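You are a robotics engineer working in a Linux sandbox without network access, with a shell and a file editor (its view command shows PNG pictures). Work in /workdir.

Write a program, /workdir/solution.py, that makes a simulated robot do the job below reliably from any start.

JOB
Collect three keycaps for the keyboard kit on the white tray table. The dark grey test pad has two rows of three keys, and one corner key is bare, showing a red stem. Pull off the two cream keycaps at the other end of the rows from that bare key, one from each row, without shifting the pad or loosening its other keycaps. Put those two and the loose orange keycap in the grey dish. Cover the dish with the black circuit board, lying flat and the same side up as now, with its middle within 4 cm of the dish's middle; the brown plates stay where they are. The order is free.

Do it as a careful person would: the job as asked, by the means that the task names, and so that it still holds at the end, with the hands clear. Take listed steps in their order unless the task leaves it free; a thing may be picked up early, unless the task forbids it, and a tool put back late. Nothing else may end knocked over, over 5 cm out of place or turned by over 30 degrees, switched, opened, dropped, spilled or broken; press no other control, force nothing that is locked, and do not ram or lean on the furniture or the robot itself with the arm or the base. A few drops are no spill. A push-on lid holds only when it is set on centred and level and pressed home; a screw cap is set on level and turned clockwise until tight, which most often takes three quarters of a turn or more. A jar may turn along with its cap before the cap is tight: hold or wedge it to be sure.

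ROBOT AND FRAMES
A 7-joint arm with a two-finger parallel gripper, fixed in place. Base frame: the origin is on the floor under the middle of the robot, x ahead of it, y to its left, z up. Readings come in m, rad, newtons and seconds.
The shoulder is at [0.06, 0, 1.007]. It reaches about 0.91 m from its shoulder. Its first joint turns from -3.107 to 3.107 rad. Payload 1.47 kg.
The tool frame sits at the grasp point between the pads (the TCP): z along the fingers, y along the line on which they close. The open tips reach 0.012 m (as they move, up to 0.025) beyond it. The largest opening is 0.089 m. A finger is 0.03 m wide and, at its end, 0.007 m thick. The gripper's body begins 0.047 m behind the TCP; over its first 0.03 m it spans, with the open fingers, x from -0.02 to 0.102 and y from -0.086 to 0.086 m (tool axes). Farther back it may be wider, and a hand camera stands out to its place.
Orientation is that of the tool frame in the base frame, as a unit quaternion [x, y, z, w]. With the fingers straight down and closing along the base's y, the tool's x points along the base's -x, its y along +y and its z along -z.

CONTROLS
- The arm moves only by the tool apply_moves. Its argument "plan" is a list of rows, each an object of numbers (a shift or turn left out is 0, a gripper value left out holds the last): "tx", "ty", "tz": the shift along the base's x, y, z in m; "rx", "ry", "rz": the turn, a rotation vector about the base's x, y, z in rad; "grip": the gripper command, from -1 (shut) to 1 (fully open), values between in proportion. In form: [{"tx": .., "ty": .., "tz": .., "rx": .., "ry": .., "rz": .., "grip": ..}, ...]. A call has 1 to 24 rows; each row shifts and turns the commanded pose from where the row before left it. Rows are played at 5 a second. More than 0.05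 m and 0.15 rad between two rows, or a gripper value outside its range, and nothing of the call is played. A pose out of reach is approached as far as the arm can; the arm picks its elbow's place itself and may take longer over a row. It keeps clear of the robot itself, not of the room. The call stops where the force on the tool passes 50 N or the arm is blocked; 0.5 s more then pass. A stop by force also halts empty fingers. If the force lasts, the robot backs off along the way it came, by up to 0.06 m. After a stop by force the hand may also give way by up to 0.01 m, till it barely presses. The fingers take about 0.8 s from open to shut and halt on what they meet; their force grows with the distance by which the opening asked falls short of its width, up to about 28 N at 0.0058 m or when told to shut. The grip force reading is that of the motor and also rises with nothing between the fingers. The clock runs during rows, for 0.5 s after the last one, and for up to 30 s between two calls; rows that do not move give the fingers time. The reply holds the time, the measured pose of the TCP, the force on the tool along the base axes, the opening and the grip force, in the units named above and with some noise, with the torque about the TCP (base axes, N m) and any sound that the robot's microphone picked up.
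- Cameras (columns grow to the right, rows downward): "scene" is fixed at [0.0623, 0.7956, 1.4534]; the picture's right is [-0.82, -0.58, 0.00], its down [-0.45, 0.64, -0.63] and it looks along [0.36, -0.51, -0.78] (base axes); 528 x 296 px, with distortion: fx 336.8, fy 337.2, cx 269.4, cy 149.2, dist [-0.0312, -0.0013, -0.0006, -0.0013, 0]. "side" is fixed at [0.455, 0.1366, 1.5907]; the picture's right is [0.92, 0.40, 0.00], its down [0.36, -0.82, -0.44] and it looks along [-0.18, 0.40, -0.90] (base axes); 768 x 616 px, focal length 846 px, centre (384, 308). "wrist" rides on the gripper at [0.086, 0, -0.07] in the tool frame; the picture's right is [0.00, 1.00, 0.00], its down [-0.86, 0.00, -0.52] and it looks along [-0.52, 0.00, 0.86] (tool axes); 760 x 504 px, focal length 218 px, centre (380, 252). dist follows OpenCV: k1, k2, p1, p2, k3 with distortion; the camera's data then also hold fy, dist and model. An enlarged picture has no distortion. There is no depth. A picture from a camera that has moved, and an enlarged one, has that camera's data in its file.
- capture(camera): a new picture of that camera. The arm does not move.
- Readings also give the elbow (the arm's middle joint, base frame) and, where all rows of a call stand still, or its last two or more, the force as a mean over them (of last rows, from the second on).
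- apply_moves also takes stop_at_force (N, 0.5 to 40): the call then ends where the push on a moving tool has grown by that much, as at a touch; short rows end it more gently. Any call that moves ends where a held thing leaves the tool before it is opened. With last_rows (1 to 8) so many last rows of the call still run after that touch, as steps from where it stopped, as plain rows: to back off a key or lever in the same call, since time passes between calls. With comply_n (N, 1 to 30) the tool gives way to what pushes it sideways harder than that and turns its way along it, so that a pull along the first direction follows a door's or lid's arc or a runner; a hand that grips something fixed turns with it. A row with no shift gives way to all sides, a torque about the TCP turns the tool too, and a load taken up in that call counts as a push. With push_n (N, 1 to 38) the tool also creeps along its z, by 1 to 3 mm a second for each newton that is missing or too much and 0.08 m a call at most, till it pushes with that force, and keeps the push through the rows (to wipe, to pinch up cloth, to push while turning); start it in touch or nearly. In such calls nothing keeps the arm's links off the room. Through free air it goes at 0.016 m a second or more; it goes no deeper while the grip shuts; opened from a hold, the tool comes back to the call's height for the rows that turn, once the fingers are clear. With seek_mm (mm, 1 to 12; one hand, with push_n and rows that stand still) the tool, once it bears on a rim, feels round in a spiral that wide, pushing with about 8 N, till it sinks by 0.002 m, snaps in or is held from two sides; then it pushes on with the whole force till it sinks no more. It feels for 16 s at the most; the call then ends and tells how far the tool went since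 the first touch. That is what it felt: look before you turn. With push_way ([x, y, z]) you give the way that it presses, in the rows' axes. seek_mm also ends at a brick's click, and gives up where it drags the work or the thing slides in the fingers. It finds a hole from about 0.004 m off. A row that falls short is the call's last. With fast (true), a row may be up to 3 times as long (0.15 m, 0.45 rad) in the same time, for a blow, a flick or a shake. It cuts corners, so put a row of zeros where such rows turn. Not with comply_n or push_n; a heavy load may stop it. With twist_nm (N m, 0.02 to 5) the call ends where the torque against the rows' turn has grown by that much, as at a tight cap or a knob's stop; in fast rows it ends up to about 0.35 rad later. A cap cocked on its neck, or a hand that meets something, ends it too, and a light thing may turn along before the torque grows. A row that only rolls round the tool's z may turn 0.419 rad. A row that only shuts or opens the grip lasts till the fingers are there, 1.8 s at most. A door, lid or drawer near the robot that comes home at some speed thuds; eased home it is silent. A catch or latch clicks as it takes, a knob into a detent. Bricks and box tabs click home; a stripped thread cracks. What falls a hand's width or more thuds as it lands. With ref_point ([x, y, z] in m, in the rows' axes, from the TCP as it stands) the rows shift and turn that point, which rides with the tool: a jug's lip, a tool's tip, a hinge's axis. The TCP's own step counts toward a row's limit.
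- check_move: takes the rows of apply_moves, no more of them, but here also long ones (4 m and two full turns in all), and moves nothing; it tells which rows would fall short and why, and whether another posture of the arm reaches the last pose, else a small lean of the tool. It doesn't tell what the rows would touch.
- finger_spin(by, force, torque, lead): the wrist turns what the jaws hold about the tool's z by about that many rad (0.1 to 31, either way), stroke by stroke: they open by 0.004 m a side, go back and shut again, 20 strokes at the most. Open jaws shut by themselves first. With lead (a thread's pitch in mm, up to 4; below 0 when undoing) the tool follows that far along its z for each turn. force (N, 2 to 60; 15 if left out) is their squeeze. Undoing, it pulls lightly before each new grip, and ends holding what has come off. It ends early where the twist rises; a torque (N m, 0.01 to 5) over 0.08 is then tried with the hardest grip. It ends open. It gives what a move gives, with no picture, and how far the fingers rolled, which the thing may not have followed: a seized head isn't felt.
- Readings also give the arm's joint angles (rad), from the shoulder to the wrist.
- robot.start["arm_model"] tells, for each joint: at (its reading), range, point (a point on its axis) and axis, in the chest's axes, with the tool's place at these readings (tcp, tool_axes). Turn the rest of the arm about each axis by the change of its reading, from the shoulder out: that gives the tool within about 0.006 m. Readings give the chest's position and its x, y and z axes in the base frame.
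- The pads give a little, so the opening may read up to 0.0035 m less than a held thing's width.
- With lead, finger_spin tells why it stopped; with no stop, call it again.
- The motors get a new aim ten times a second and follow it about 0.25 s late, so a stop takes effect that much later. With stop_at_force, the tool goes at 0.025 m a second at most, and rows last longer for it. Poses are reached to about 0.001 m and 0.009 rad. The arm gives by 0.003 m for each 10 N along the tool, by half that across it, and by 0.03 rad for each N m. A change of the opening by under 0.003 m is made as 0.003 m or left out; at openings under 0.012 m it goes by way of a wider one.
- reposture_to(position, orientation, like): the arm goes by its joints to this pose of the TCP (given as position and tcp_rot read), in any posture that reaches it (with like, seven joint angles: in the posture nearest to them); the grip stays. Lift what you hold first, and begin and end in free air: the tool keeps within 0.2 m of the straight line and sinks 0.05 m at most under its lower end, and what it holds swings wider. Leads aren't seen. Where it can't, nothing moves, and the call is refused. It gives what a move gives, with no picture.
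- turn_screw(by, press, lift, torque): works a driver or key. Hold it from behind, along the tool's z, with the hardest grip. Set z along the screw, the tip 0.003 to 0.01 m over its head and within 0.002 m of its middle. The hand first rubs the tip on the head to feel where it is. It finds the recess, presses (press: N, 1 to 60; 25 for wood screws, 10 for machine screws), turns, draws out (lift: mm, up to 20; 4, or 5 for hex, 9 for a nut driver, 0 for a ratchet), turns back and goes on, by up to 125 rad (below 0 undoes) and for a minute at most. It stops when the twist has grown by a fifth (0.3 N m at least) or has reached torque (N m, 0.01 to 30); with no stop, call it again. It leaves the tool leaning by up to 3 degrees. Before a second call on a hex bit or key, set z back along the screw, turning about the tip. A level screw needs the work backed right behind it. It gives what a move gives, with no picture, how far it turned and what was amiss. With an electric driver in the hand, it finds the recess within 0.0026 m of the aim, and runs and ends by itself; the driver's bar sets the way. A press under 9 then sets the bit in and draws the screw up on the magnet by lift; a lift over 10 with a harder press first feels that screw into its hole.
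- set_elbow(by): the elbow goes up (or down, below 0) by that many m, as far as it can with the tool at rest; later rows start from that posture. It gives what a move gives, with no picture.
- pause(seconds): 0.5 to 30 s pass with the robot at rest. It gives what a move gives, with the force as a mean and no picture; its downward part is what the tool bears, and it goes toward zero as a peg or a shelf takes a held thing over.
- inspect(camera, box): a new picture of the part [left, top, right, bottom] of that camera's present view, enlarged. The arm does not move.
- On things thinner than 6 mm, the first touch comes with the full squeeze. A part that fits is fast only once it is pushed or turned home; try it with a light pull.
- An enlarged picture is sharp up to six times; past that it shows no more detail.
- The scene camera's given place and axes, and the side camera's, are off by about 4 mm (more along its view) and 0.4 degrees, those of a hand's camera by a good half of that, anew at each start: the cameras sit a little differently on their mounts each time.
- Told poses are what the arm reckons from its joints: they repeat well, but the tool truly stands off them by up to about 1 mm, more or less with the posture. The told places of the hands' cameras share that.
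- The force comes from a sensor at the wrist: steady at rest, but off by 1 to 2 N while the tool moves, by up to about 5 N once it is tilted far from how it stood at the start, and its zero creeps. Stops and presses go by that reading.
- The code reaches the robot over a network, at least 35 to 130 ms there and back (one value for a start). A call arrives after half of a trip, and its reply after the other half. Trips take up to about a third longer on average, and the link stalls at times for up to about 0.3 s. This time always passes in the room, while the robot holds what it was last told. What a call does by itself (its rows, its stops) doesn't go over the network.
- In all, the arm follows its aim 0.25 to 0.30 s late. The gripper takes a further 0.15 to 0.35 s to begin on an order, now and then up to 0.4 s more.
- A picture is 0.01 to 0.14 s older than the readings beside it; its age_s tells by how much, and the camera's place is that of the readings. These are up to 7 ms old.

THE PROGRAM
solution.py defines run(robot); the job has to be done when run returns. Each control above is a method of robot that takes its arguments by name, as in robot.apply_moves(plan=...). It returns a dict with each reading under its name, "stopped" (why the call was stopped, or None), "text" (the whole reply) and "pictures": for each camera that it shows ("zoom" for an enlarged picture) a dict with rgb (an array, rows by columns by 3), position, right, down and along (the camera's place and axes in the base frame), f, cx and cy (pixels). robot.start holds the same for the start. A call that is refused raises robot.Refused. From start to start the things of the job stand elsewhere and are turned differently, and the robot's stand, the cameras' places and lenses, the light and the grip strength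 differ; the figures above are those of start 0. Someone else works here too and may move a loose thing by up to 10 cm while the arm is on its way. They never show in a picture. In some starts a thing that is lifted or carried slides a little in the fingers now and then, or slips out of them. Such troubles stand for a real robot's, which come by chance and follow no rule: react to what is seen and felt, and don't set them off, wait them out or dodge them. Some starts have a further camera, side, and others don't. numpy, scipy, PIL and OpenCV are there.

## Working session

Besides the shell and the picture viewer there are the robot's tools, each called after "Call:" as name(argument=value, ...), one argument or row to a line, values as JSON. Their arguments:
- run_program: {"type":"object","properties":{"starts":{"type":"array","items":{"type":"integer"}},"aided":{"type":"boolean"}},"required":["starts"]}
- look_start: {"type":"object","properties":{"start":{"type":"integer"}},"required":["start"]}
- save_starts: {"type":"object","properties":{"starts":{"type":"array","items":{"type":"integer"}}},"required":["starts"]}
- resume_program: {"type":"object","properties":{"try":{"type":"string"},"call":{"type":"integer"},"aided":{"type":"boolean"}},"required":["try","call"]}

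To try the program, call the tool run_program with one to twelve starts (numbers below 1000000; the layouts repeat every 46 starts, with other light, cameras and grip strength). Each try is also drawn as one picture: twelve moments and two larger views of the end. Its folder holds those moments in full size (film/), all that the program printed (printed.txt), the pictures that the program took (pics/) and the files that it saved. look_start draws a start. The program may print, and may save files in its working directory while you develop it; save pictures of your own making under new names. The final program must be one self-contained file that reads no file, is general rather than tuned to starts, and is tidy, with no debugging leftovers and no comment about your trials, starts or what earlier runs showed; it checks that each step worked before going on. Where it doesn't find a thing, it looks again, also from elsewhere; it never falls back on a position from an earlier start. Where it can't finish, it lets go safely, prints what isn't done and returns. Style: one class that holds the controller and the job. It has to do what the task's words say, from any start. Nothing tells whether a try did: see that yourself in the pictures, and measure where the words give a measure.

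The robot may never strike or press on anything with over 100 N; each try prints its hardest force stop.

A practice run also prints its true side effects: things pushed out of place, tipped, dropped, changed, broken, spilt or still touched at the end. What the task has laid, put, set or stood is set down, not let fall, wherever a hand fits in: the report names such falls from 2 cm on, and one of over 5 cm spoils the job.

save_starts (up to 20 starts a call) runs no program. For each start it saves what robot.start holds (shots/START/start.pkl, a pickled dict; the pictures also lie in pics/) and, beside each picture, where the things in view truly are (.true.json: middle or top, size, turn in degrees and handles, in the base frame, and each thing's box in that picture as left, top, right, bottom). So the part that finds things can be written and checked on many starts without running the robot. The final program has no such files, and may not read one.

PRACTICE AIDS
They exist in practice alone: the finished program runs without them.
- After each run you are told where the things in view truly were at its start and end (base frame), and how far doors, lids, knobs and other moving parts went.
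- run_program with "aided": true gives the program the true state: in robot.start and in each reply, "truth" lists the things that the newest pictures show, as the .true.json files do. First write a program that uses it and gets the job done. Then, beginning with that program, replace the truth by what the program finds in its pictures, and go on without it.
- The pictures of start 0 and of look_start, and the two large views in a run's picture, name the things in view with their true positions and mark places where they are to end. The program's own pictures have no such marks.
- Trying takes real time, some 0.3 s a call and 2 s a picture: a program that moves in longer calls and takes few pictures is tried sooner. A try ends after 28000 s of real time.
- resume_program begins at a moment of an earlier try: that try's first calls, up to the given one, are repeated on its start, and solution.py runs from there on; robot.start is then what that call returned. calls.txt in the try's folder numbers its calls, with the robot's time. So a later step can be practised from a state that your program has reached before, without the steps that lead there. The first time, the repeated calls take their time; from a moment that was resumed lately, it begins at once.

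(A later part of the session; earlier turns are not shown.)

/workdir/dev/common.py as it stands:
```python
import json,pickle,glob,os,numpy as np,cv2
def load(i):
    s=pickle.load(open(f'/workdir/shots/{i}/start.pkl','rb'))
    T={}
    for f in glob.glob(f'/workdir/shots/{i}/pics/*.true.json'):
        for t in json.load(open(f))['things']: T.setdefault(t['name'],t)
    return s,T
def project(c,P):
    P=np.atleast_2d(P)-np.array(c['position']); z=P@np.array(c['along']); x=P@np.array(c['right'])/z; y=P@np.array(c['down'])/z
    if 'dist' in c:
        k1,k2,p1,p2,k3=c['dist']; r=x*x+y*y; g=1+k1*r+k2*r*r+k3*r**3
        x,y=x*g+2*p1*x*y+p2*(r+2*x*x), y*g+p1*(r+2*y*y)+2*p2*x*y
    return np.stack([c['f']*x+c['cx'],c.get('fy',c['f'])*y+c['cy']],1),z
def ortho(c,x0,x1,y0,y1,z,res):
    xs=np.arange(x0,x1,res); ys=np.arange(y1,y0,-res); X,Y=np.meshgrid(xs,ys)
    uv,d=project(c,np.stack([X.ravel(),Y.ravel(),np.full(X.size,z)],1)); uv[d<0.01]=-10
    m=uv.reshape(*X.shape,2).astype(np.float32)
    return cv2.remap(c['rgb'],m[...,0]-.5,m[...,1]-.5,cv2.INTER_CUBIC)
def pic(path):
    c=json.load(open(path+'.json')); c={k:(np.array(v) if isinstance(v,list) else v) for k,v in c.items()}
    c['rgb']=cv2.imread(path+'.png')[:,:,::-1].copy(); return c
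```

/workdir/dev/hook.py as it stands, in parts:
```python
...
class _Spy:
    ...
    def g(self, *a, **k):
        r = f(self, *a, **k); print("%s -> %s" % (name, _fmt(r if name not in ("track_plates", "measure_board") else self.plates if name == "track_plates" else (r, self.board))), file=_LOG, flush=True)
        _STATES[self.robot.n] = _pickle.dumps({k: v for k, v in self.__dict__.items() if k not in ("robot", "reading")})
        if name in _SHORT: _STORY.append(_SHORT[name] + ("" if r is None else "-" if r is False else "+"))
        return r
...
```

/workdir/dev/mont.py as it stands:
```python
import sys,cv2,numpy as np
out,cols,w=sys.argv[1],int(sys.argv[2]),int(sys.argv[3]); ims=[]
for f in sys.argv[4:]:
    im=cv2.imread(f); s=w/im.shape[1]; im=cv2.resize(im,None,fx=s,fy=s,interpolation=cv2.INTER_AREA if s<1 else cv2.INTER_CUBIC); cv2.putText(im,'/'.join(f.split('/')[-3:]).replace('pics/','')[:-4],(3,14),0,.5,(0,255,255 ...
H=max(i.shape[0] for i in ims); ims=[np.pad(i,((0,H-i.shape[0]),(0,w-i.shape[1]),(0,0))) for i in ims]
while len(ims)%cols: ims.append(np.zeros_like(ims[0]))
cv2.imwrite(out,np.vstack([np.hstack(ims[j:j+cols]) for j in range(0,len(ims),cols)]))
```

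View /workdir/runs/065_start78/film.png

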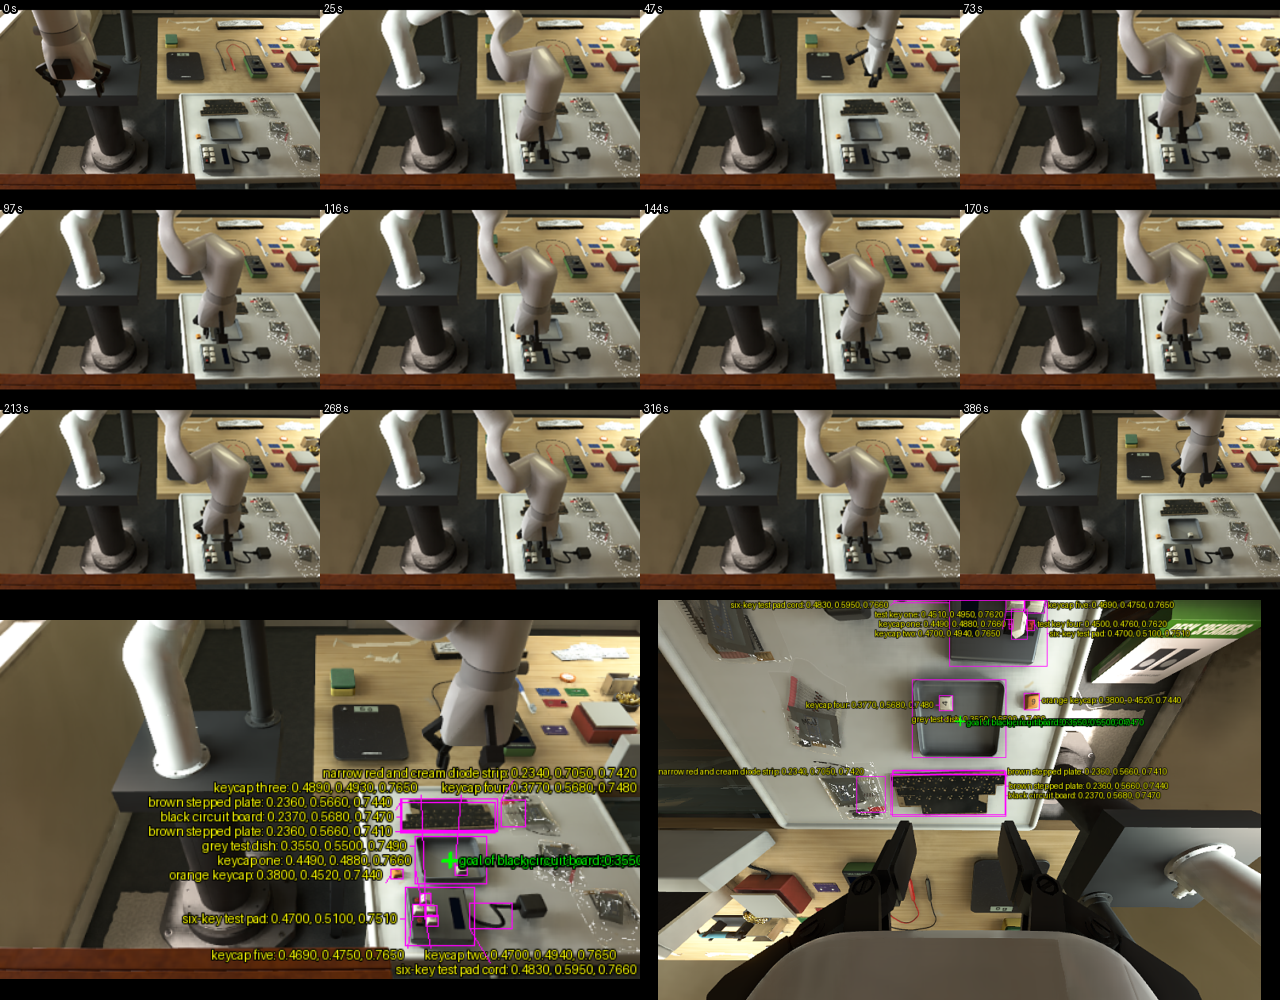

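```bash
cd /workdir; sed -n 71,103p runs/065_start78/log.txt | cut -c1-200; echo ....; sed -n 112,140p runs/065_start78/log.txt | cut -c1-200; echo ....; sed -n 176,194p runs/065_start78/log.txt | cut -c1-220; ls runs/065_start78/pics | wc -l
```

```text
    #46 apply2 t75 p[0.435, 0.4756, 0.8494] F[-0.18, -0.01, -0.06] M[0.02, -0.01, 0.01] w0.0436 g0 j7 0.65
    #47 apply3 t76 p[0.4432, 0.4753, 0.813] F[-0.3, 0.0, -0.1] M[-0.01, -0.03, 0.01] w0.0436 g0 j7 0.63
    #48 inspect {'camera': 'wrist', 'box': [301, 153, 454, 294]}
track_pad -> True
    #49 apply3 t78 p[0.4438, 0.4761, 0.7981] F[-0.3, 0.0, 0.0] M[0.0, -0.04, 0.01] w0.0436 g0 j7 0.63
    #50 pause t79 p[0.4437, 0.4761, 0.7982] F[-0.19, -0.03, -0.04] M[0.01, -0.02, 0.0] w0.0436 g0 j7 0.63
lower_to_keys -> [0.4436, 0.4758, 0.7559]
    #51 apply8 t81 p[0.4438, 0.476, 0.7817] F[0.0, 0.3, 0.0] M[-0.05, 0.02, 0.0] w0.0436 g0 j7 0.62
    #52 apply12 t83 p[0.4438, 0.476, 0.7797] F[-0.1, -0.3, 0.7] M[0.01, 0.01, 0.0] w0.0436 g0 j7 0.62 STOP stopped in row 9: the force on the tool changed by as much a
touch_down -> 0.0003
    #53 apply2 t85 p[0.444, 0.4761, 0.7802] F[0.12, 0.38, 1.05] M[0.03, 0.08, 0.0] w0.0364 g23 j7 0.62 SOUND pop, pop
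      TRUTH keycap four ([0.451, 0.467, 0.765], 0.0, 1)
      TRUTH keycap one ([0.451, 0.486, 0.765], 1.0, 2)
      TRUTH six-key test pad ([0.47, 0.502, 0.751], 0.0, 0)
      TRUTH keycap five ([0.47, 0.467, 0.765], 0.0, 0)
      TRUTH keycap two ([0.47, 0.486, 0.765], 0.0, 0)
    #54 apply3 t86 p[0.444, 0.4761, 0.7801] F[-2.9, -2.8, 9.3] M[-0.06, 0.14, -0.02] w0.0364 g22 j7 0.62
    #55 apply3 t87 p[0.4421, 0.4763, 0.7814] F[-2.0, -2.8, 10.2] M[-0.11, 0.4, 0.0] w0.0368 g22 j7 0.64
      TRUTH keycap four ([0.45, 0.467, 0.767], 0.0, 3)
      TRUTH keycap one ([0.45, 0.485, 0.767], 1.0, 3)
      TRUTH six-key test pad ([0.47, 0.502, 0.753], 0.0, 2)
      TRUTH keycap five ([0.469, 0.467, 0.767], 0.0, 2)
      TRUTH keycap two ([0.469, 0.486, 0.767], 0.0, 2)
    #56 apply2 t89 p[0.4418, 0.4759, 0.7813] F[0.07, 0.17, 0.43] M[-0.04, 0.0, -0.01] w0.0436 g0 j7 0.65
      TRUTH keycap four ([0.45, 0.466, 0.767], 1.0, 0)
      TRUTH keycap one ([0.45, 0.485, 0.767], 0.0, 0)
      TRUTH six-key test pad ([0.469, 0.501, 0.751], 0.0, 0)
      TRUTH keycap two ([0.469, 0.485, 0.765], 0.0, 0)
      TRUTH keycap five ([0.469, 0.466, 0.765], 0.0, 0)
    #57 apply5 t91 p[0.441, 0.4755, 0.8011] F[-0.1, 0.2, -0.1] M[-0.03, -0.01, -0.01] w0.0436 g0 j7 0.67
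    #58 apply2 t92 p[0.4408, 0.4769, 0.8067] F[0.0, 0.1, 0.1] M[-0.02, 0.02, -0.01] w0.0436 g0 j7 0.66
loosen_caps -> None
    #59 apply2 t93 p[0.44, 0.4763, 0.8248] F[-0.1, 0.5, -0.2] M[-0.08, -0.01, -0.01] w0.0436 g0 j7 0.67
....
    #63 apply2 t97 p[0.436, 0.4759, 0.8495] F[-0.22, 0.1, 0.08] M[0.0, -0.01, 0.0] w0.0224 g0 j7 0.67
    #64 apply5 t99 p[0.4434, 0.4442, 0.8077] F[1.1, 0.6, -0.1] M[-0.09, 0.16, 0.08] w0.0224 g0 j7 -0.04
    #65 inspect {'camera': 'wrist', 'box': [305, 151, 434, 293]}
track_pad -> True
    #66 apply3 t100 p[0.4421, 0.4528, 0.7954] F[1.0, 0.7, 0.1] M[-0.1, 0.13, 0.06] w0.0224 g0 j7 -0.07
    #67 pause t101 p[0.4421, 0.4526, 0.7954] F[1.02, 0.72, 0.11] M[-0.1, 0.14, 0.07] w0.0224 g0 j7 -0.07
lower_to_keys -> [0.4425, 0.4689, 0.7648]
    #68 apply3 t102 p[0.4425, 0.4558, 0.7902] F[1.0, 0.4, 0.4] M[-0.1, 0.12, 0.05] w0.0224 g0 j7 -0.08
    #69 apply16 t106 p[0.4423, 0.4583, 0.7863] F[0.8, 0.2, 0.6] M[-0.03, 0.13, 0.06] w0.0224 g0 j7 -0.09 STOP stopped in row 13: the force on the tool changed by as much 
      TRUTH keycap four ([0.45, 0.468, 0.767], 0.0, 0)
      TRUTH keycap one ([0.451, 0.487, 0.766], -1.0, 1)
      TRUTH six-key test pad ([0.47, 0.503, 0.751], 0.0, 0)
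      TRUTH keycap five ([0.47, 0.468, 0.765], 0.0, 0)
      TRUTH keycap two ([0.47, 0.487, 0.765], 0.0, 0)
touch_down -> -0.0010
    #70 apply1 t106 p[0.4425, 0.4582, 0.7862] F[1.0, -0.1, 2.4] M[-0.06, 0.17, 0.07] w0.0224 g0 j7 -0.09
    #71 apply2 t108 p[0.4426, 0.4582, 0.7851] F[0.92, -0.53, 1.15] M[-0.02, 0.12, 0.06] w0.0180 g17 j7 -0.09
      TRUTH keycap four ([0.45, 0.469, 0.767], 1.0, 2)
pinch_cap -> True
    #72 apply2 t109 p[0.4426, 0.4579, 0.7885] F[1.1, 0.2, 0.1] M[-0.03, 0.14, 0.07] w0.0180 g16 j7 -0.08
      TRUTH keycap four ([0.45, 0.469, 0.77], 1.0, 2)
    #73 pause t110 p[0.4425, 0.458, 0.7885] F[1.1, 0.19, 0.06] M[-0.03, 0.15, 0.07] w0.0180 g16 j7 -0.08
    #74 apply2 t111 p[0.4425, 0.4581, 0.7908] F[1.3, 0.5, 0.4] M[-0.09, 0.17, 0.08] w0.0180 g17 j7 -0.07
      TRUTH keycap four ([0.45, 0.469, 0.772], 1.0, 2)
    #75 pause t112 p[0.4425, 0.4582, 0.7907] F[1.2, 0.56, 0.44] M[-0.11, 0.16, 0.07] w0.0180 g17 j7 -0.07
draw_cap_off -> True
    #76 apply5 t114 p[0.4304, 0.4583, 0.8031] F[1.0, 0.6, 0.1] M[-0.08, 0.13, 0.06] w0.0180 g17 j7 -0.04
      TRUTH keycap four ([0.438, 0.469, 0.785], 1.0, 2)
    #77 apply5 t116 p[0.43, 0.4701, 0.8063] F[-0.1, 0.3, 0.2] M[-0.05, -0.01, 0.0] w0.0180 g17 j7 0.64
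....
    #93 apply3 t141 p[0.4428, 0.4886, 0.799] F[0.2, 0.0, -0.1] M[0.0, 0.02, 0.0] w0.0228 g0 j7 0.67
    #94 pause t142 p[0.4428, 0.4886, 0.7991] F[0.08, 0.07, -0.08] M[0.0, 0.03, 0.01] w0.0228 g0 j7 0.67
lower_to_keys -> [0.443, 0.4892, 0.7645]
    #95 apply10 t144 p[0.4428, 0.4891, 0.7896] F[0.2, 1.3, 0.6] M[0.0, 0.0, 0.03] w0.0228 g0 j7 0.66
    #96 apply2 t146 p[0.4429, 0.4887, 0.7895] F[0.06, 0.54, 0.39] M[-0.03, 0.02, 0.01] w0.0160 g18 j7 0.66
      TRUTH keycap one ([0.451, 0.489, 0.767], 0.0, 0)
pinch_cap -> True
    #97 apply2 t147 p[0.443, 0.4889, 0.7926] F[0.4, 0.0, -0.2] M[0.0, 0.06, -0.01] w0.0160 g0 j7 0.66
      TRUTH keycap one ([0.451, 0.489, 0.77], 0.0, 0)
draw_cap_off -> False
    #98 apply5 t148 p[0.4428, 0.4889, 0.8174] F[0.1, -0.1, -0.3] M[0.02, 0.02, -0.01] w0.0160 g17 j7 0.67
      TRUTH keycap one ([0.45, 0.489, 0.795], 0.0, 0)
pull_cap -> False
    #99 apply2 t149 p[0.4425, 0.4887, 0.8249] F[0.0, 0.5, 0.1] M[-0.06, 0.0, 0.0] w0.0160 g17 j7 0.67
      TRUTH keycap one ([0.45, 0.488, 0.802], 0.0, 0)
    #100 apply2 t151 p[0.4426, 0.4887, 0.8249] F[-0.08, 0.49, 0.12] M[-0.07, 0.0, 0.0] w0.0596 g0 j7 0.67
      TRUTH keycap one ([0.447, 0.486, 0.768], -9.0, 40)
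    #101 apply5 t153 p[0.3011, 0.5511, 0.8478] F[0.0, 0.1, 0.1] M[0.0, -0.01, 0.0] w0.0596 g0 j7 0.94
    #102 inspect {'camera': 'wrist', 'box': [256, 0, 500, 269]}
120
```

```bash
cd /workdir; sed -n '/^choose_key/,/^pull_cap/p' runs/065_start67/log.txt | cut -c1-200 | head -60; grep -n -B12 -A22 'lower_to_keys' runs/065_start67/log.txt | sed -n 8,40p | cut -c1-200
```

```text
choose_key -> [-0.019, -0.0095]
    #63 apply2 t99 p[0.5344, 0.4253, 0.8499] F[0.22, 0.0, -0.22] M[0.0, 0.05, 0.0] w0.0231 g0 j7 0.40
    #64 apply5 t101 p[0.542, 0.396, 0.8083] F[0.4, 0.1, 0.5] M[-0.06, 0.04, 0.02] w0.0231 g0 j7 -0.19
    #65 inspect {'camera': 'wrist', 'box': [308, 152, 436, 293]}
track_pad -> True
    #66 apply3 t102 p[0.5421, 0.4021, 0.7943] F[0.0, -0.1, 0.1] M[-0.01, -0.02, 0.0] w0.0231 g0 j7 -0.21
    #67 apply2 t104 p[0.5417, 0.4032, 0.7956] F[-0.1, 0.4, -0.1] M[-0.06, -0.01, -0.01] w0.0231 g0 j7 -0.19
    #68 apply2 t104 p[0.5417, 0.4032, 0.7956] F[0.3, 0.3, 0.1] M[-0.08, 0.04, 0.02] w0.0231 g0 j7 -0.21
    #69 pause t106 p[0.5417, 0.4031, 0.7955] F[0.27, 0.41, 0.1] M[-0.1, 0.02, 0.01] w0.0231 g0 j7 -0.21
lower_to_keys -> [0.5417, 0.4193, 0.765]
    #70 apply3 t107 p[0.542, 0.4054, 0.7897] F[0.4, 0.3, 0.1] M[-0.06, 0.04, 0.02] w0.0231 g0 j7 -0.21
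    #71 apply16 t109 p[0.5423, 0.4081, 0.7864] F[0.4, 0.1, 0.5] M[-0.05, 0.05, 0.04] w0.0231 g0 j7 -0.21 STOP stopped in row 11: the force on the tool changed by as much 
touch_down -> -0.0008
    #72 apply1 t110 p[0.5424, 0.4081, 0.7864] F[0.1, -0.4, 2.1] M[-0.02, 0.06, 0.05] w0.0231 g0 j7 -0.22
    #73 apply2 t112 p[0.5418, 0.4084, 0.7852] F[0.43, -0.65, 1.19] M[-0.04, 0.03, 0.02] w0.0179 g19 j7 -0.22
      TRUTH keycap four ([0.55, 0.42, 0.767], 0.0, 1)
      TRUTH keycap one ([0.55, 0.438, 0.765], 0.0, 2)
      TRUTH six-key test pad ([0.569, 0.454, 0.751], 0.0, 0)
      TRUTH keycap five ([0.569, 0.419, 0.765], 0.0, 0)
      TRUTH keycap two ([0.569, 0.438, 0.765], 0.0, 0)
pinch_cap -> True
    #74 apply2 t113 p[0.5418, 0.4083, 0.7891] F[0.1, 0.1, 0.0] M[-0.03, 0.0, 0.0] w0.0179 g17 j7 -0.21
      TRUTH keycap four ([0.55, 0.42, 0.771], 0.0, 1)
      TRUTH keycap one ([0.55, 0.438, 0.767], -1.0, 0)
    #75 pause t114 p[0.5419, 0.4082, 0.7889] F[0.15, 0.1, -0.12] M[-0.06, 0.0, 0.01] w0.0179 g17 j7 -0.21
    #76 apply2 t115 p[0.5417, 0.4083, 0.7911] F[0.2, 0.1, 0.0] M[-0.03, 0.01, 0.01] w0.0179 g17 j7 -0.20
      TRUTH keycap four ([0.55, 0.42, 0.773], 0.0, 1)
    #77 pause t116 p[0.5418, 0.4084, 0.7912] F[0.32, 0.0, 0.01] M[-0.02, 0.04, 0.02] w0.0179 g17 j7 -0.20
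draw_cap_off -> True
    #78 apply5 t118 p[0.5295, 0.4088, 0.8036] F[-0.4, 0.2, -0.2] M[-0.04, -0.07, -0.02] w0.0179 g18 j7 -0.19
      TRUTH keycap four ([0.537, 0.42, 0.785], 0.0, 1)
    #79 apply5 t119 p[0.5302, 0.4206, 0.8053] F[0.2, -0.1, -0.4] M[0.01, 0.02, -0.01] w0.0179 g17 j7 0.39
      TRUTH keycap four ([0.538, 0.422, 0.783], 0.0, 28)
pull_cap -> True
choose_key -> [-0.019, 0.0095]
    #92 apply2 t143 p[0.5336, 0.4283, 0.8494] F[0.33, 0.3, 0.08] M[-0.06, 0.01, 0.0] w0.0231 g0 j7 0.42
    #93 apply3 t144 p[0.5423, 0.439, 0.8153] F[0.1, 0.1, 0.2] M[-0.03, 0.0, 0.0] w0.0231 g0 j7 0.42
    #94 inspect {'camera': 'wrist', 'box': [319, 155, 470, 294]}
track_pad -> True
    #95 apply3 t145 p[0.5414, 0.4389, 0.8] F[0.3, 0.5, 0.1] M[-0.08, 0.02, 0.0] w0.0227 g0 j7 0.41
    #96 pause t146 p[0.5413, 0.4388, 0.7998] F[0.03, 0.37, 0.0] M[-0.04, -0.02, -0.01] w0.0227 g0 j7 0.41
lower_to_keys -> [0.5416, 0.4392, 0.7649]
    #97 apply10 t149 p[0.5416, 0.439, 0.79] F[-0.2, 1.4, 0.3] M[-0.06, -0.03, 0.01] w0.0227 g0 j7 0.41
    #98 apply2 t151 p[0.5417, 0.4386, 0.7897] F[-0.11, 0.54, 0.05] M[-0.07, -0.04, -0.01] w0.0160 g18 j7 0.41
pinch_cap -> True
    #99 apply2 t152 p[0.5418, 0.4385, 0.7928] F[-0.1, 0.0, -0.4] M[-0.01, -0.02, -0.02] w0.0160 g18 j7 0.41
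      TRUTH keycap one ([0.55, 0.439, 0.77], 0.0, 0)
    #100 pause t153 p[0.5418, 0.4384, 0.7925] F[-0.16, 0.07, -0.28] M[-0.01, -0.02, -0.01] w0.0160 g18 j7 0.41
    #101 apply2 t154 p[0.5417, 0.4384, 0.7961] F[-0.1, 0.3, -0.1] M[-0.07, -0.02, 0.0] w0.0160 g18 j7 0.41
      TRUTH keycap one ([0.55, 0.439, 0.773], 0.0, 0)
    #102 pause t155 p[0.5417, 0.4384, 0.7958] F[-0.23, 0.26, -0.01] M[-0.05, -0.03, 0.0] w0.0160 g17 j7 0.41
draw_cap_off -> True
    #103 apply5 t157 p[0.5296, 0.4384, 0.8061] F[-0.2, -0.3, -0.1] M[0.03, -0.03, -0.01] w0.0160 g17 j7 0.42
      TRUTH keycap one ([0.538, 0.439, 0.783], 0.0, 0)
    #104 apply2 t158 p[0.5295, 0.4388, 0.806] F[-0.1, 0.2, -0.3] M[-0.05, -0.03, -0.01] w0.0160 g17 j7 0.43
pull_cap -> True
72-    #47 inspect {'camera': 'wrist', 'box': [301, 153, 454, 294]}
73-track_pad -> True
74-    #48 apply3 t75 p[0.543, 0.426, 0.7983] F[-0.1, -0.1, 0.2] M[0.0, -0.01, 0.0] w0.0424 g0 j7 0.37
75-    #49 apply2 t76 p[0.5424, 0.4247, 0.7984] F[-0.1, -0.1, 0.2] M[0.0, -0.02, 0.0] w0.0424 g0 j7 0.36
76-    #50 pause t77 p[0.5424, 0.4247, 0.7982] F[-0.11, -0.04, 0.24] M[-0.03, -0.04, 0.0] w0.0424 g0 j7 0.36
77:lower_to_keys -> [0.5427, 0.4255, 0.7562]
78-    #51 apply8 t79 p[0.543, 0.4241, 0.7832] F[-0.2, 0.0, 0.0] M[-0.01, -0.03, 0.01] w0.0424 g0 j7 0.36
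79-    #52 apply12 t82 p[0.5431, 0.4245, 0.78] F[-0.1, -0.1, 0.9] M[-0.04, -0.02, 0.0] w0.0424 g1 j7 0.36 STOP stopped in row 9: the force on the tool changed by as much a
80-touch_down -> 180e-6
81-    #53 apply2 t87 p[0.5434, 0.4243, 0.7809] F[0.39, -1.17, 2.1] M[-0.3, -0.1, -0.01] w0.0364 g24 j7 0.36 SOUND pop, pop
82-      TRUTH keycap four ([0.551, 0.415, 0.766], -1.0, 4)
83-      TRUTH keycap one ([0.551, 0.434, 0.766], 1.0, 6)
84-    #54 apply3 t89 p[0.5434, 0.4243, 0.7809] F[-1.8, -2.1, 7.5] M[-0.41, -0.04, -0.04] w0.0364 g24 j7 0.36
85-    #55 apply3 t90 p[0.5415, 0.4258, 0.7814] F[0.4, -0.3, 7.0] M[-0.31, 0.29, 0.03] w0.0364 g24 j7 0.36
86-      TRUTH keycap four ([0.55, 0.417, 0.767], -1.0, 3)
87-      TRUTH keycap one ([0.55, 0.436, 0.767], 1.0, 6)
88-      TRUTH six-key test pad ([0.569, 0.452, 0.751], 1.0, 0)
89-      TRUTH keycap five ([0.57, 0.417, 0.765], 1.0, 0)
90-      TRUTH keycap two ([0.569, 0.436, 0.765], 1.0, 0)
91-    #56 apply2 t92 p[0.5418, 0.4263, 0.7812] F[0.03, -0.28, 0.14] M[-0.04, 0.0, -0.01] w0.0432 g0 j7 0.36
92-      TRUTH keycap four ([0.55, 0.417, 0.767], 1.0, 0)
93-      TRUTH keycap one ([0.55, 0.436, 0.767], 1.0, 0)
94-    #57 apply5 t93 p[0.5395, 0.4238, 0.8021] F[-0.4, 0.2, -0.4] M[-0.03, -0.07, -0.01] w0.0432 g0 j7 0.38
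95-    #58 apply2 t94 p[0.5411, 0.4261, 0.8053] F[-0.1, -0.1, 0.2] M[0.0, 0.01, 0.0] w0.0432 g0 j7 0.37
96-loosen_caps -> None
97-    #59 apply2 t95 p[0.5405, 0.4256, 0.8261] F[0.3, 0.4, 0.3] M[-0.07, 0.04, -0.01] w0.0432 g0 j7 0.39
98-    #60 apply2 t97 p[0.5407, 0.4256, 0.8262] F[0.31, 0.3, 0.18] M[-0.04, 0.07, 0.0] w0.0601 g0 j7 0.39
99-    #61 apply2 t98 p[0.5346, 0.4253, 0.85] F[0.1, -0.1, -0.2] M[0.01, 0.02, 0.0] w0.0601 g0 j7 0.40
--
102-red_area -> 0.0000
103-red_area -> 0.0000
104-capped_ends -> ([-0.019, -0.0095],[-0.019, 0.0095])
105-choose_key -> [-0.019, -0.0095]
```

```bash
cd /workdir; cat > dev/g0.py <<'EOF'
import re,glob
n=0
for f in sorted(glob.glob('/workdir/runs/0[4-6]*/log.txt')):
    L=[l for l in open(f) if l.startswith('    #') and ' w0.' in l]
    R=[re.search(r' w([\d.]+) g(-?\d+)',l).groups() for l in L]
    R=[(float(a),int(b)) for a,b in R]
    for i in range(1,len(R)-1):
        if R[i-1][1]>=8 and R[i][1]<8 and abs(R[i][0]-R[i-1][0])<0.003:
            print(f.split('/')[-2], L[i].split()[0], R[i-1],R[i],R[i+1], 'STOP' in L[i] and L[i].split('STOP')[1][:70].strip())
    n+=sum(r[1]>=8 for r in R)
print(n)
EOF
python3 dev/g0.py; grep -h "left the tool" runs/06*/log.txt | cut -c1-200 | head -30
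```

```text
042_start3 #55 (0.0179, 16) (0.016, 0) (0.016, 0) stopped in row 4: the held thing left the tool; the commande
049_start14 #140 (0.0364, 19) (0.0364, 5) (0.0364, 5) False
060_start1 #153 (0.0163, 22) (0.0152, 0) (0.0152, 0) False
064_start42 #134 (0.016, 17) (0.0144, 0) (0.0144, 0) stopped in row 12: the held thing left the tool; the command
065_start78 #97 (0.016, 18) (0.016, 0) (0.016, 17) False
3758
    #133 apply9 t201 p[0.3405, 0.5484, 0.8055] F[0.1, -0.1, 0.1] M[0.01, 0.01, 0.0] w0.0069 g0 j7 0.91 STOP stopped in row 4: the held thing left the tool; the commande SOUND thud
    #204 apply9 t312 p[0.3466, 0.6216, 0.7832] F[0.4, 0.0, 0.1] M[0.01, 0.06, -0.01] w0.0672 g0 j7 2.54 STOP stopped in row 7: the held thing left the tool; the commande
    #156 apply4 t245 p[0.2829, 0.5207, 0.7798] F[-0.2, 0.0, 0.3] M[0.01, -0.03, 0.0] w0.0655 g0 j7 2.37 STOP stopped in row 4: the held thing left the tool; the commande
    #103 apply5 t156 p[0.4543, 0.5311, 0.8052] F[-0.2, -0.1, -0.3] M[0.0, -0.02, -0.01] w0.0085 g0 j7 0.71 STOP stopped in row 5: the held thing left the tool; the commande
    #154 apply2 t236 p[0.3311, 0.5693, 0.7822] F[-0.5, 0.1, 0.1] M[-0.01, -0.08, -0.01] w0.0647 g0 j7 2.31 STOP stopped in row 2: the held thing left the tool; the commande
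    #177 apply8 t267 p[0.4508, 0.5582, 0.7825] F[-0.6, 0.2, 0.3] M[-0.04, -0.09, 0.0] w0.0676 g0 j7 2.25 STOP stopped in row 7: the held thing left the tool; the commande
    #158 apply8 t247 p[0.3904, 0.5049, 0.783] F[0.3, 0.2, 0.2] M[-0.03, 0.04, -0.01] w0.0668 g0 j7 2.33 STOP stopped in row 7: the held thing left the tool; the commande
    #159 apply4 t252 p[0.2314, 0.5191, 0.7772] F[-0.4, 0.0, -0.2] M[0.0, -0.06, -0.01] w0.0651 g0 j7 2.44 STOP stopped in row 4: the held thing left the tool; the commande
    #179 apply9 t279 p[0.3869, 0.5127, 0.79] F[-0.5, -0.2, -0.1] M[0.03, -0.08, -0.01] w0.0290 g0 j7 2.21 STOP stopped in row 8: the held thing left the tool; the commande
    #103 apply13 t156 p[0.474, 0.5557, 0.8058] F[0.0, -0.3, 0.4] M[0.02, -0.01, 0.0] w0.0107 g0 j7 -0.04 STOP stopped in row 7: the held thing left the tool; the commande
    #58 apply3 t90 p[0.4922, 0.4021, 0.7813] F[-0.1, 0.9, 1.0] M[-0.18, 0.19, 0.0] w0.0364 g23 j7 0.66 STOP stopped in row 3: the held thing left the tool; the commande
    #162 apply8 t248 p[0.4357, 0.5074, 0.7807] F[-0.1, 0.0, 0.2] M[-0.01, -0.03, 0.01] w0.0651 g0 j7 2.20 STOP stopped in row 6: the held thing left the tool; the commande
    #105 apply6 t156 p[0.48, 0.4991, 0.807] F[0.6, -0.1, -0.6] M[0.02, 0.05, 0.0] w0.0088 g0 j7 2.07 STOP stopped in row 5: the held thing left the tool; the commande
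    #103 apply5 t168 p[0.5074, 0.3923, 0.804] F[-0.1, 0.3, 0.0] M[-0.06, 0.0, 0.0] w0.0092 g0 j7 -0.99 STOP stopped in row 4: the held thing left the tool; the commande
    #195 apply8 t320 p[0.3116, 0.5083, 0.7813] F[-0.5, 0.0, 0.4] M[-0.01, -0.06, 0.01] w0.0672 g0 j7 2.33 STOP stopped in row 5: the held thing left the tool; the commande
    #65 apply2 t91 p[0.5427, 0.4059, 0.794] F[-0.1, 0.3, 0.5] M[-0.04, -0.03, -0.03] w0.0100 g0 j7 -0.18 STOP stopped in row 1: the held thing left the tool; the commande
    #145 apply12 t229 p[0.4456, 0.4563, 0.805] F[0.0, -0.4, -0.1] M[0.05, -0.02, 0.01] w0.0073 g0 j7 -0.01 STOP stopped in row 7: the held thing left the tool; the commande
    #166 apply10 t264 p[0.4387, 0.4623, 0.8054] F[-0.5, -0.2, -0.1] M[0.04, -0.07, 0.0] w0.0099 g0 j7 0.02 STOP stopped in row 5: the held thing left the tool; the commande
    #134 apply12 t206 p[0.4498, 0.5468, 0.8059] F[-0.2, 0.6, 0.3] M[-0.11, -0.04, 0.0] w0.0144 g0 j7 0.71 STOP stopped in row 12: the held thing left the tool; the command
    #133 apply7 t204 p[0.4388, 0.526, 0.8069] F[0.1, -0.2, -0.3] M[0.04, 0.01, 0.0] w0.0076 g0 j7 -0.76 STOP stopped in row 7: the held thing left the tool; the commande
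    #157 apply8 t239 p[0.459, 0.5074, 0.7811] F[0.2, -0.1, -0.5] M[0.03, 0.04, 0.0] w0.0672 g0 j7 -0.79 STOP stopped in row 8: the held thing left the tool; the commande
    #108 apply23 t176 p[0.3648, 0.5208, 0.8056] F[-0.4, 0.2, 0.3] M[-0.04, -0.05, 0.01] w0.0084 g0 j7 -0.72 STOP stopped in row 10: the held thing left the tool; the command
    #161 apply8 t245 p[0.4376, 0.5066, 0.7802] F[-0.1, 0.5, 0.0] M[-0.07, -0.02, 0.02] w0.0684 g0 j7 2.14 STOP stopped in row 6: the held thing left the tool; the commande
    #178 apply7 t268 p[0.3946, 0.5787, 0.784] F[0.1, 0.0, 0.1] M[-0.02, 0.01, 0.02] w0.0476 g0 j7 2.35 STOP stopped in row 1: the held thing left the tool; the commande
    #160 apply8 t255 p[0.3961, 0.5073, 0.781] F[0.0, 0.1, 0.2] M[0.0, -0.01, 0.0] w0.0672 g0 j7 2.15 STOP stopped in row 7: the held thing left the tool; the commande
```

```bash
cd /workdir; grep -n -v '^    #' runs/065_start78/log.txt | cut -c1-170 | grep -A25 -B3 'locate_cap' | head -60; ls runs/065_start78/pics | grep png | sed -n 12,24p; grep -n 'inspect\|capture' runs/065_start78/log.txt | sed -n 10,24p
```

```text
445:track_pad -> True
448:measure_cap -> (0.7927,[0.4511, 0.4899, 0.7703],A(0.0,tilt 50.0))
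451:measure_cap -> (0.7788,[0.4501, 0.4904, 0.7703],A(0.0,tilt 50.0))
452:locate_cap -> None
453:pick_cap -> False
456:track_dish -> 0.0021
457:spot_caps -> ((1.0012,[0.3787, 0.5708, 0.7484],A(0.0,tilt 0.0)))
458:find_dish -> True
461:track_pad -> True
462:red_area -> 45e-6
463:red_area -> 0.0000
464:capped_ends -> ([-0.019, 0.0095])
465:spot_caps -> ()
466:choose_key -> [-0.019, 0.0095]
470:track_pad -> True
473:lower_to_keys -> [0.4425, 0.4954, 0.7645]
475:      TRUTH keycap one ([0.449, 0.489, 0.766], -1.0, 55)
477:      TRUTH keycap one ([0.45, 0.492, 0.766], -1.0, 58)
478:      TRUTH six-key test pad ([0.471, 0.514, 0.751], -3.0, 0)
479:      TRUTH keycap two ([0.47, 0.498, 0.765], -3.0, 0)
480:      TRUTH keycap five ([0.469, 0.479, 0.765], -3.0, 0)
481:pinch_cap -> False
483:      TRUTH keycap one ([0.449, 0.49, 0.766], -1.0, 50)
484:      TRUTH six-key test pad ([0.47, 0.511, 0.751], -3.0, 0)
485:      TRUTH keycap two ([0.469, 0.495, 0.765], -3.0, 0)
486:      TRUTH keycap five ([0.469, 0.476, 0.765], -3.0, 0)
488:      TRUTH keycap one ([0.449, 0.488, 0.766], -2.0, 60)
489:pull_cap -> False
494:track_dish -> 0.0021
033_zoom.png
035_zoom.png
038_zoom.png
051_wrist.png
053_zoom.png
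056_zoom.png
059_zoom.png
076_zoom.png
080_zoom.png
097_wrist.png
107_zoom.png
110_zoom.png
113_zoom.png
45:    #29 inspect {'camera': 'wrist', 'box': [273, 0, 592, 311]}
47:    #31 inspect {'camera': 'wrist', 'box': [169, 0, 485, 311]}
59:    #41 capture {'camera': 'wrist'}
61:    #43 inspect {'camera': 'wrist', 'box': [254, 0, 499, 269]}
66:    #45 inspect {'camera': 'wrist', 'box': [309, 122, 449, 262]}
73:    #48 inspect {'camera': 'wrist', 'box': [301, 153, 454, 294]}
106:    #62 inspect {'camera': 'wrist', 'box': [310, 123, 449, 262]}
114:    #65 inspect {'camera': 'wrist', 'box': [305, 151, 434, 293]}
147:    #79 capture {'camera': 'wrist'}
161:    #87 inspect {'camera': 'wrist', 'box': [257, 0, 501, 269]}
166:    #89 inspect {'camera': 'wrist', 'box': [308, 121, 449, 261]}
174:    #92 inspect {'camera': 'wrist', 'box': [319, 153, 471, 293]}
194:    #102 inspect {'camera': 'wrist', 'box': [256, 0, 500, 269]}
199:    #104 inspect {'camera': 'wrist', 'box': [308, 122, 449, 262]}
208:    #107 inspect {'camera': 'wrist', 'box': [318, 153, 471, 294]}
```

```bash
cd /workdir; cat dev/off2.py; ls runs/065_start78/pics | grep png | sed -n 24,34p; python3 - <<'EOF'
import json,glob
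for f in sorted(glob.glob('/workdir/runs/065_start78/pics/1[0-4]*.json')):
    d=json.load(open(f)); print(f.split('/')[-1], [round(x,3) for x in d['position']])
EOF
```

```text
import sys,time,types,pickle; sys.path.insert(0,'/workdir/dev')
from common import load,pic
from sol import *
np.set_printoptions(suppress=True,precision=4,linewidth=200)
def job(run,call):
    s,T=load(0); j=KeycapJob(types.SimpleNamespace(start=s))
    S=pickle.load(open(f'/workdir/runs/{run}/states.pkl','rb')); n=max(k for k in S if k<=call)
    j.__dict__.update(pickle.loads(S[n])); return j
def view(j,run,name):
    return j.corrected(j.as_view(pic(f'/workdir/runs/{run}/pics/{name}')),j.camera_fix)
def draw(j,v,centre,axes,col=(0,255,0),img=None):
    img=v['rgb'].copy() if img is None else img
    P=j.project(v,centre+CAP_CORNERS@axes.T)
    for f in CAP_FACES:
        for k in range(4): cv2.line(img,tuple((P[f[k-1]]*16).astype(int)),tuple((P[f[k]]*16).astype(int)),col,1,cv2.LINE_AA,4)
    return img
113_zoom.png
125_zoom.png
127_zoom.png
131_zoom.png
141_zoom.png
144_zoom.png
147_zoom.png
156_zoom.png
158_zoom.png
162_zoom.png
171_zoom.png
107_zoom.json [0.387, 0.552, 0.918]
110_zoom.json [0.52, 0.479, 0.92]
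113_zoom.json [0.529, 0.491, 0.886]
125_zoom.json [0.387, 0.552, 0.919]
127_zoom.json [0.52, 0.481, 0.921]
131_zoom.json [0.528, 0.491, 0.885]
141_zoom.json [0.387, 0.553, 0.919]
144_zoom.json [0.521, 0.481, 0.922]
147_zoom.json [0.528, 0.491, 0.885]
```

```bash
cd /workdir/runs/065_start78/pics; python3 /workdir/dev/mont.py /workdir/dev/m.png 4 380 056_zoom.png 110_zoom.png 113_zoom.png 127_zoom.png; ls | grep png | sed -n 20,25p
```

```text
080_zoom.png
097_wrist.png
107_zoom.png
110_zoom.png
113_zoom.png
125_zoom.png
```

View /workdir/dev/m.png

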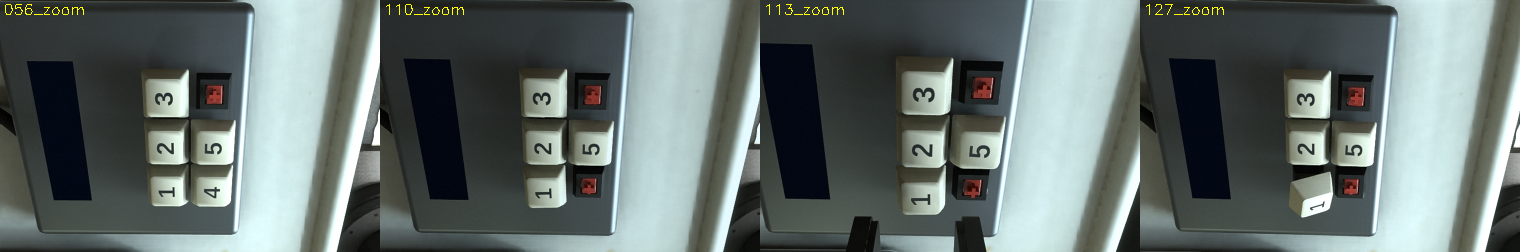

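```bash
cd /workdir/dev; cat > shift.py <<'EOF'
import glob,pickle,re,sys,numpy as np
np.set_printoptions(suppress=True,precision=1,linewidth=200,sign='+',floatmode='fixed')
A=[]
for d in sorted(sum((glob.glob('/workdir/runs/%s_*'%r) for r in sys.argv[1:]),[])):
    try: S=pickle.load(open(d+'/states.pkl','rb'))
    except Exception: continue
    n=0;P=[];key=''
    for l in open(d+'/log.txt'):
        if l.startswith('    #'): n=int(l.split()[0][1:])
        if l.startswith('capped_ends') or l.startswith('read_keys'): P.append(pickle.loads(S[n])['pad'])
        if l.startswith('choose_key') and not key: key='-' if '-0.0095' in l else '+'
    D=np.array([(b[0]-a[0])@P[0][1][:,:2]*1000 for a,b in zip(P,P[1:])])
    print(d.split('/')[-1].ljust(13),key,*D[:4],'total',(P[-1][0]-P[0][0])@P[0][1][:,:2]*1000)
    if len(D)==3 and key=='-': A.append(D)
A=np.array(A); print(A.mean(0),A.std(0),A.sum(1).mean(0),A.sum(1).std(0))
EOF
python3 shift.py 060 062 064 065
```

```text
060_start1    - [-0.6 -0.6] [-0.7 +0.9] [+0.3 -0.1] total [-1.0 +0.2]
060_start16   - [-1.2 -0.2] [+1.0 +1.6] [+0.3 -0.9] total [+0.1 +0.4]
060_start2    - [-0.3 +0.6] [+0.5 +1.3] [-0.2 -0.4] total [-0.0 +1.5]
060_start3    - [-0.1 -0.4] [-0.5 +1.9] [-0.3 -0.0] total [-0.8 +1.5]
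060_start31   - [-1.3 -1.7] [+0.5 +0.9] [-0.0 -0.8] total [-0.8 -1.6]
060_start5    + [-0.5 +0.1] [+0.0 -1.4] [-0.1 +0.2] total [-0.6 -1.2]
060_start6    + [-1.5 +0.7] [+0.0 -0.3] [-0.1 +0.4] total [-1.6 +0.8]
060_start9    - [-0.5 -0.3] [+0.0 +1.0] [-0.1 -0.2] total [-0.5 +0.5]
062_start0    - [+0.5 -0.4] [-0.3 +1.0] [-0.6 +0.3] [+0.3 +0.1] total [-0.2 +1.5]
062_start10   + [-0.5 -0.2] [-0.3 -1.1] [+0.5 -0.0] total [-0.3 -1.3]
062_start14   + [-1.2 +0.3] [+0.2 -1.2] [-0.1 +0.2] total [-1.0 -0.7]
062_start24   - [-0.6 -0.4] [+0.3 +1.1] [-0.5 -0.4] total [-0.8 +0.3]
062_start26   - [-1.0 -1.1] [-0.2 -0.1] [-0.0 -0.3] total [-1.2 -1.5]
062_start28   + [-0.6 +0.1] [+0.5 -0.4] [-0.3 -0.1] total [-0.4 -0.4]
062_start34   - [-0.3 -0.5] [-0.1 +1.5] [+0.0 -0.7] total [-0.4 +0.3]
062_start35   - [-0.6 +0.6] [+0.6 +2.5] [-0.1 -0.3] total [-0.2 +2.8]
062_start41   + [-0.6 -0.9] [+0.9 -0.9] [-1.2 -0.1] [-1.0 +0.0] total [-4.3 -2.0]
062_start45   - [-1.0 -0.4] [-0.1 +0.4] [-0.1 +0.3] total [-1.2 +0.2]
062_start7    - [-0.5 +0.8] [+0.2 +0.9] [-0.0 +0.1] total [-0.4 +1.8]
062_start8    + [-0.8 -0.7] [-0.1 -0.6] [-0.4 -0.4] [+0.1 -0.1] total [-1.0 -1.6]
064_start11   - [-0.4 -0.2] [-0.3 +2.0] [-0.7 -0.7] total [-1.3 +1.2]
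064_start13   + [-0.6 -1.2] [+0.0 -1.3] [-0.3 -0.6] total [-0.9 -3.2]
064_start15   - [-1.0 -0.4] [-0.7 +1.3] [-0.1 -0.0] total [-1.8 +0.9]
064_start26   - [-0.6 -1.1] [-0.2 +0.8] [-0.3 -0.9] total [-1.2 -1.2]
064_start29   - [-0.7 -0.4] [+0.1 +1.0] [+0.2 +0.7] total [-0.4 +1.3]
064_start30   - [-0.4 -0.8] [-0.2 +0.6] [+0.4 -0.5] total [-0.2 -0.7]
064_start42   - [-1.4 +0.3] [+0.2 +1.6] [-0.2 -0.4] total [-1.4 +1.5]
064_start43   - [-0.4 +0.2] [+0.1 +2.0] [-0.1 +0.8] total [-0.4 +3.0]
064_start7    - [-0.2 +1.4] [+0.3 +1.7] [+0.6 -0.1] total [+0.7 +3.0]
064_start8    + [-1.0 -0.7] [+0.4 -1.3] [+0.4 -0.7] total [-0.2 -2.7]
065_start50   - [-0.3 -0.1] [-0.0 +0.8] [+0.1 -0.4] total [-0.2 +0.4]
065_start58   - [-0.7 -0.8] [-0.2 +1.9] [-0.2 -0.4] total [-1.2 +0.8]
065_start63   + [-0.3 -0.3] [-0.0 -1.1] [-0.2 +0.6] total [-0.5 -0.8]
065_start64   - [-0.3 -1.2] [-0.1 +0.1] [-0.2 +0.3] total [-0.5 -0.8]
065_start65   - [-1.2 -1.0] [-0.4 +1.4] [-0.0 +0.1] total [-1.6 +0.4]
065_start66   - [-0.8 -0.1] [-0.1 +1.0] [+0.2 +0.7] total [-0.8 +1.6]
065_start67   - [-1.2 +2.5] [+0.0 +2.2] [+0.0 -0.0] total [-1.2 +4.6]
065_start68   - [-0.3 +0.0] [-0.5 +2.3] [+0.1 +0.3] total [-0.7 +2.6]
065_start69   - [-0.8 -0.4] [+0.2 +2.0] [-0.1 +0.5] total [-0.7 +2.0]
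065_start71   - [-0.4 +1.2] [-0.3 +1.8] [-0.4 -0.0] total [-1.1 +2.9]
065_start73   - [-1.0 -0.4] [+0.2 +2.5] [+0.1 -1.0] total [-0.7 +1.2]
065_start78   - [-0.2 +0.4] [-0.3 +3.3] [-0.0 +0.6] [+0.4 +1.0] total [-1.0 +9.6]
[[-0.7 -0.2]
 [-0.0 +1.4]
 [-0.0 -0.2]] [[+0.4 +0.8]
 [+0.4 +0.7]
 [+0.3 +0.5]] [-0.7 +1.0] [+0.5 +1.4]
```

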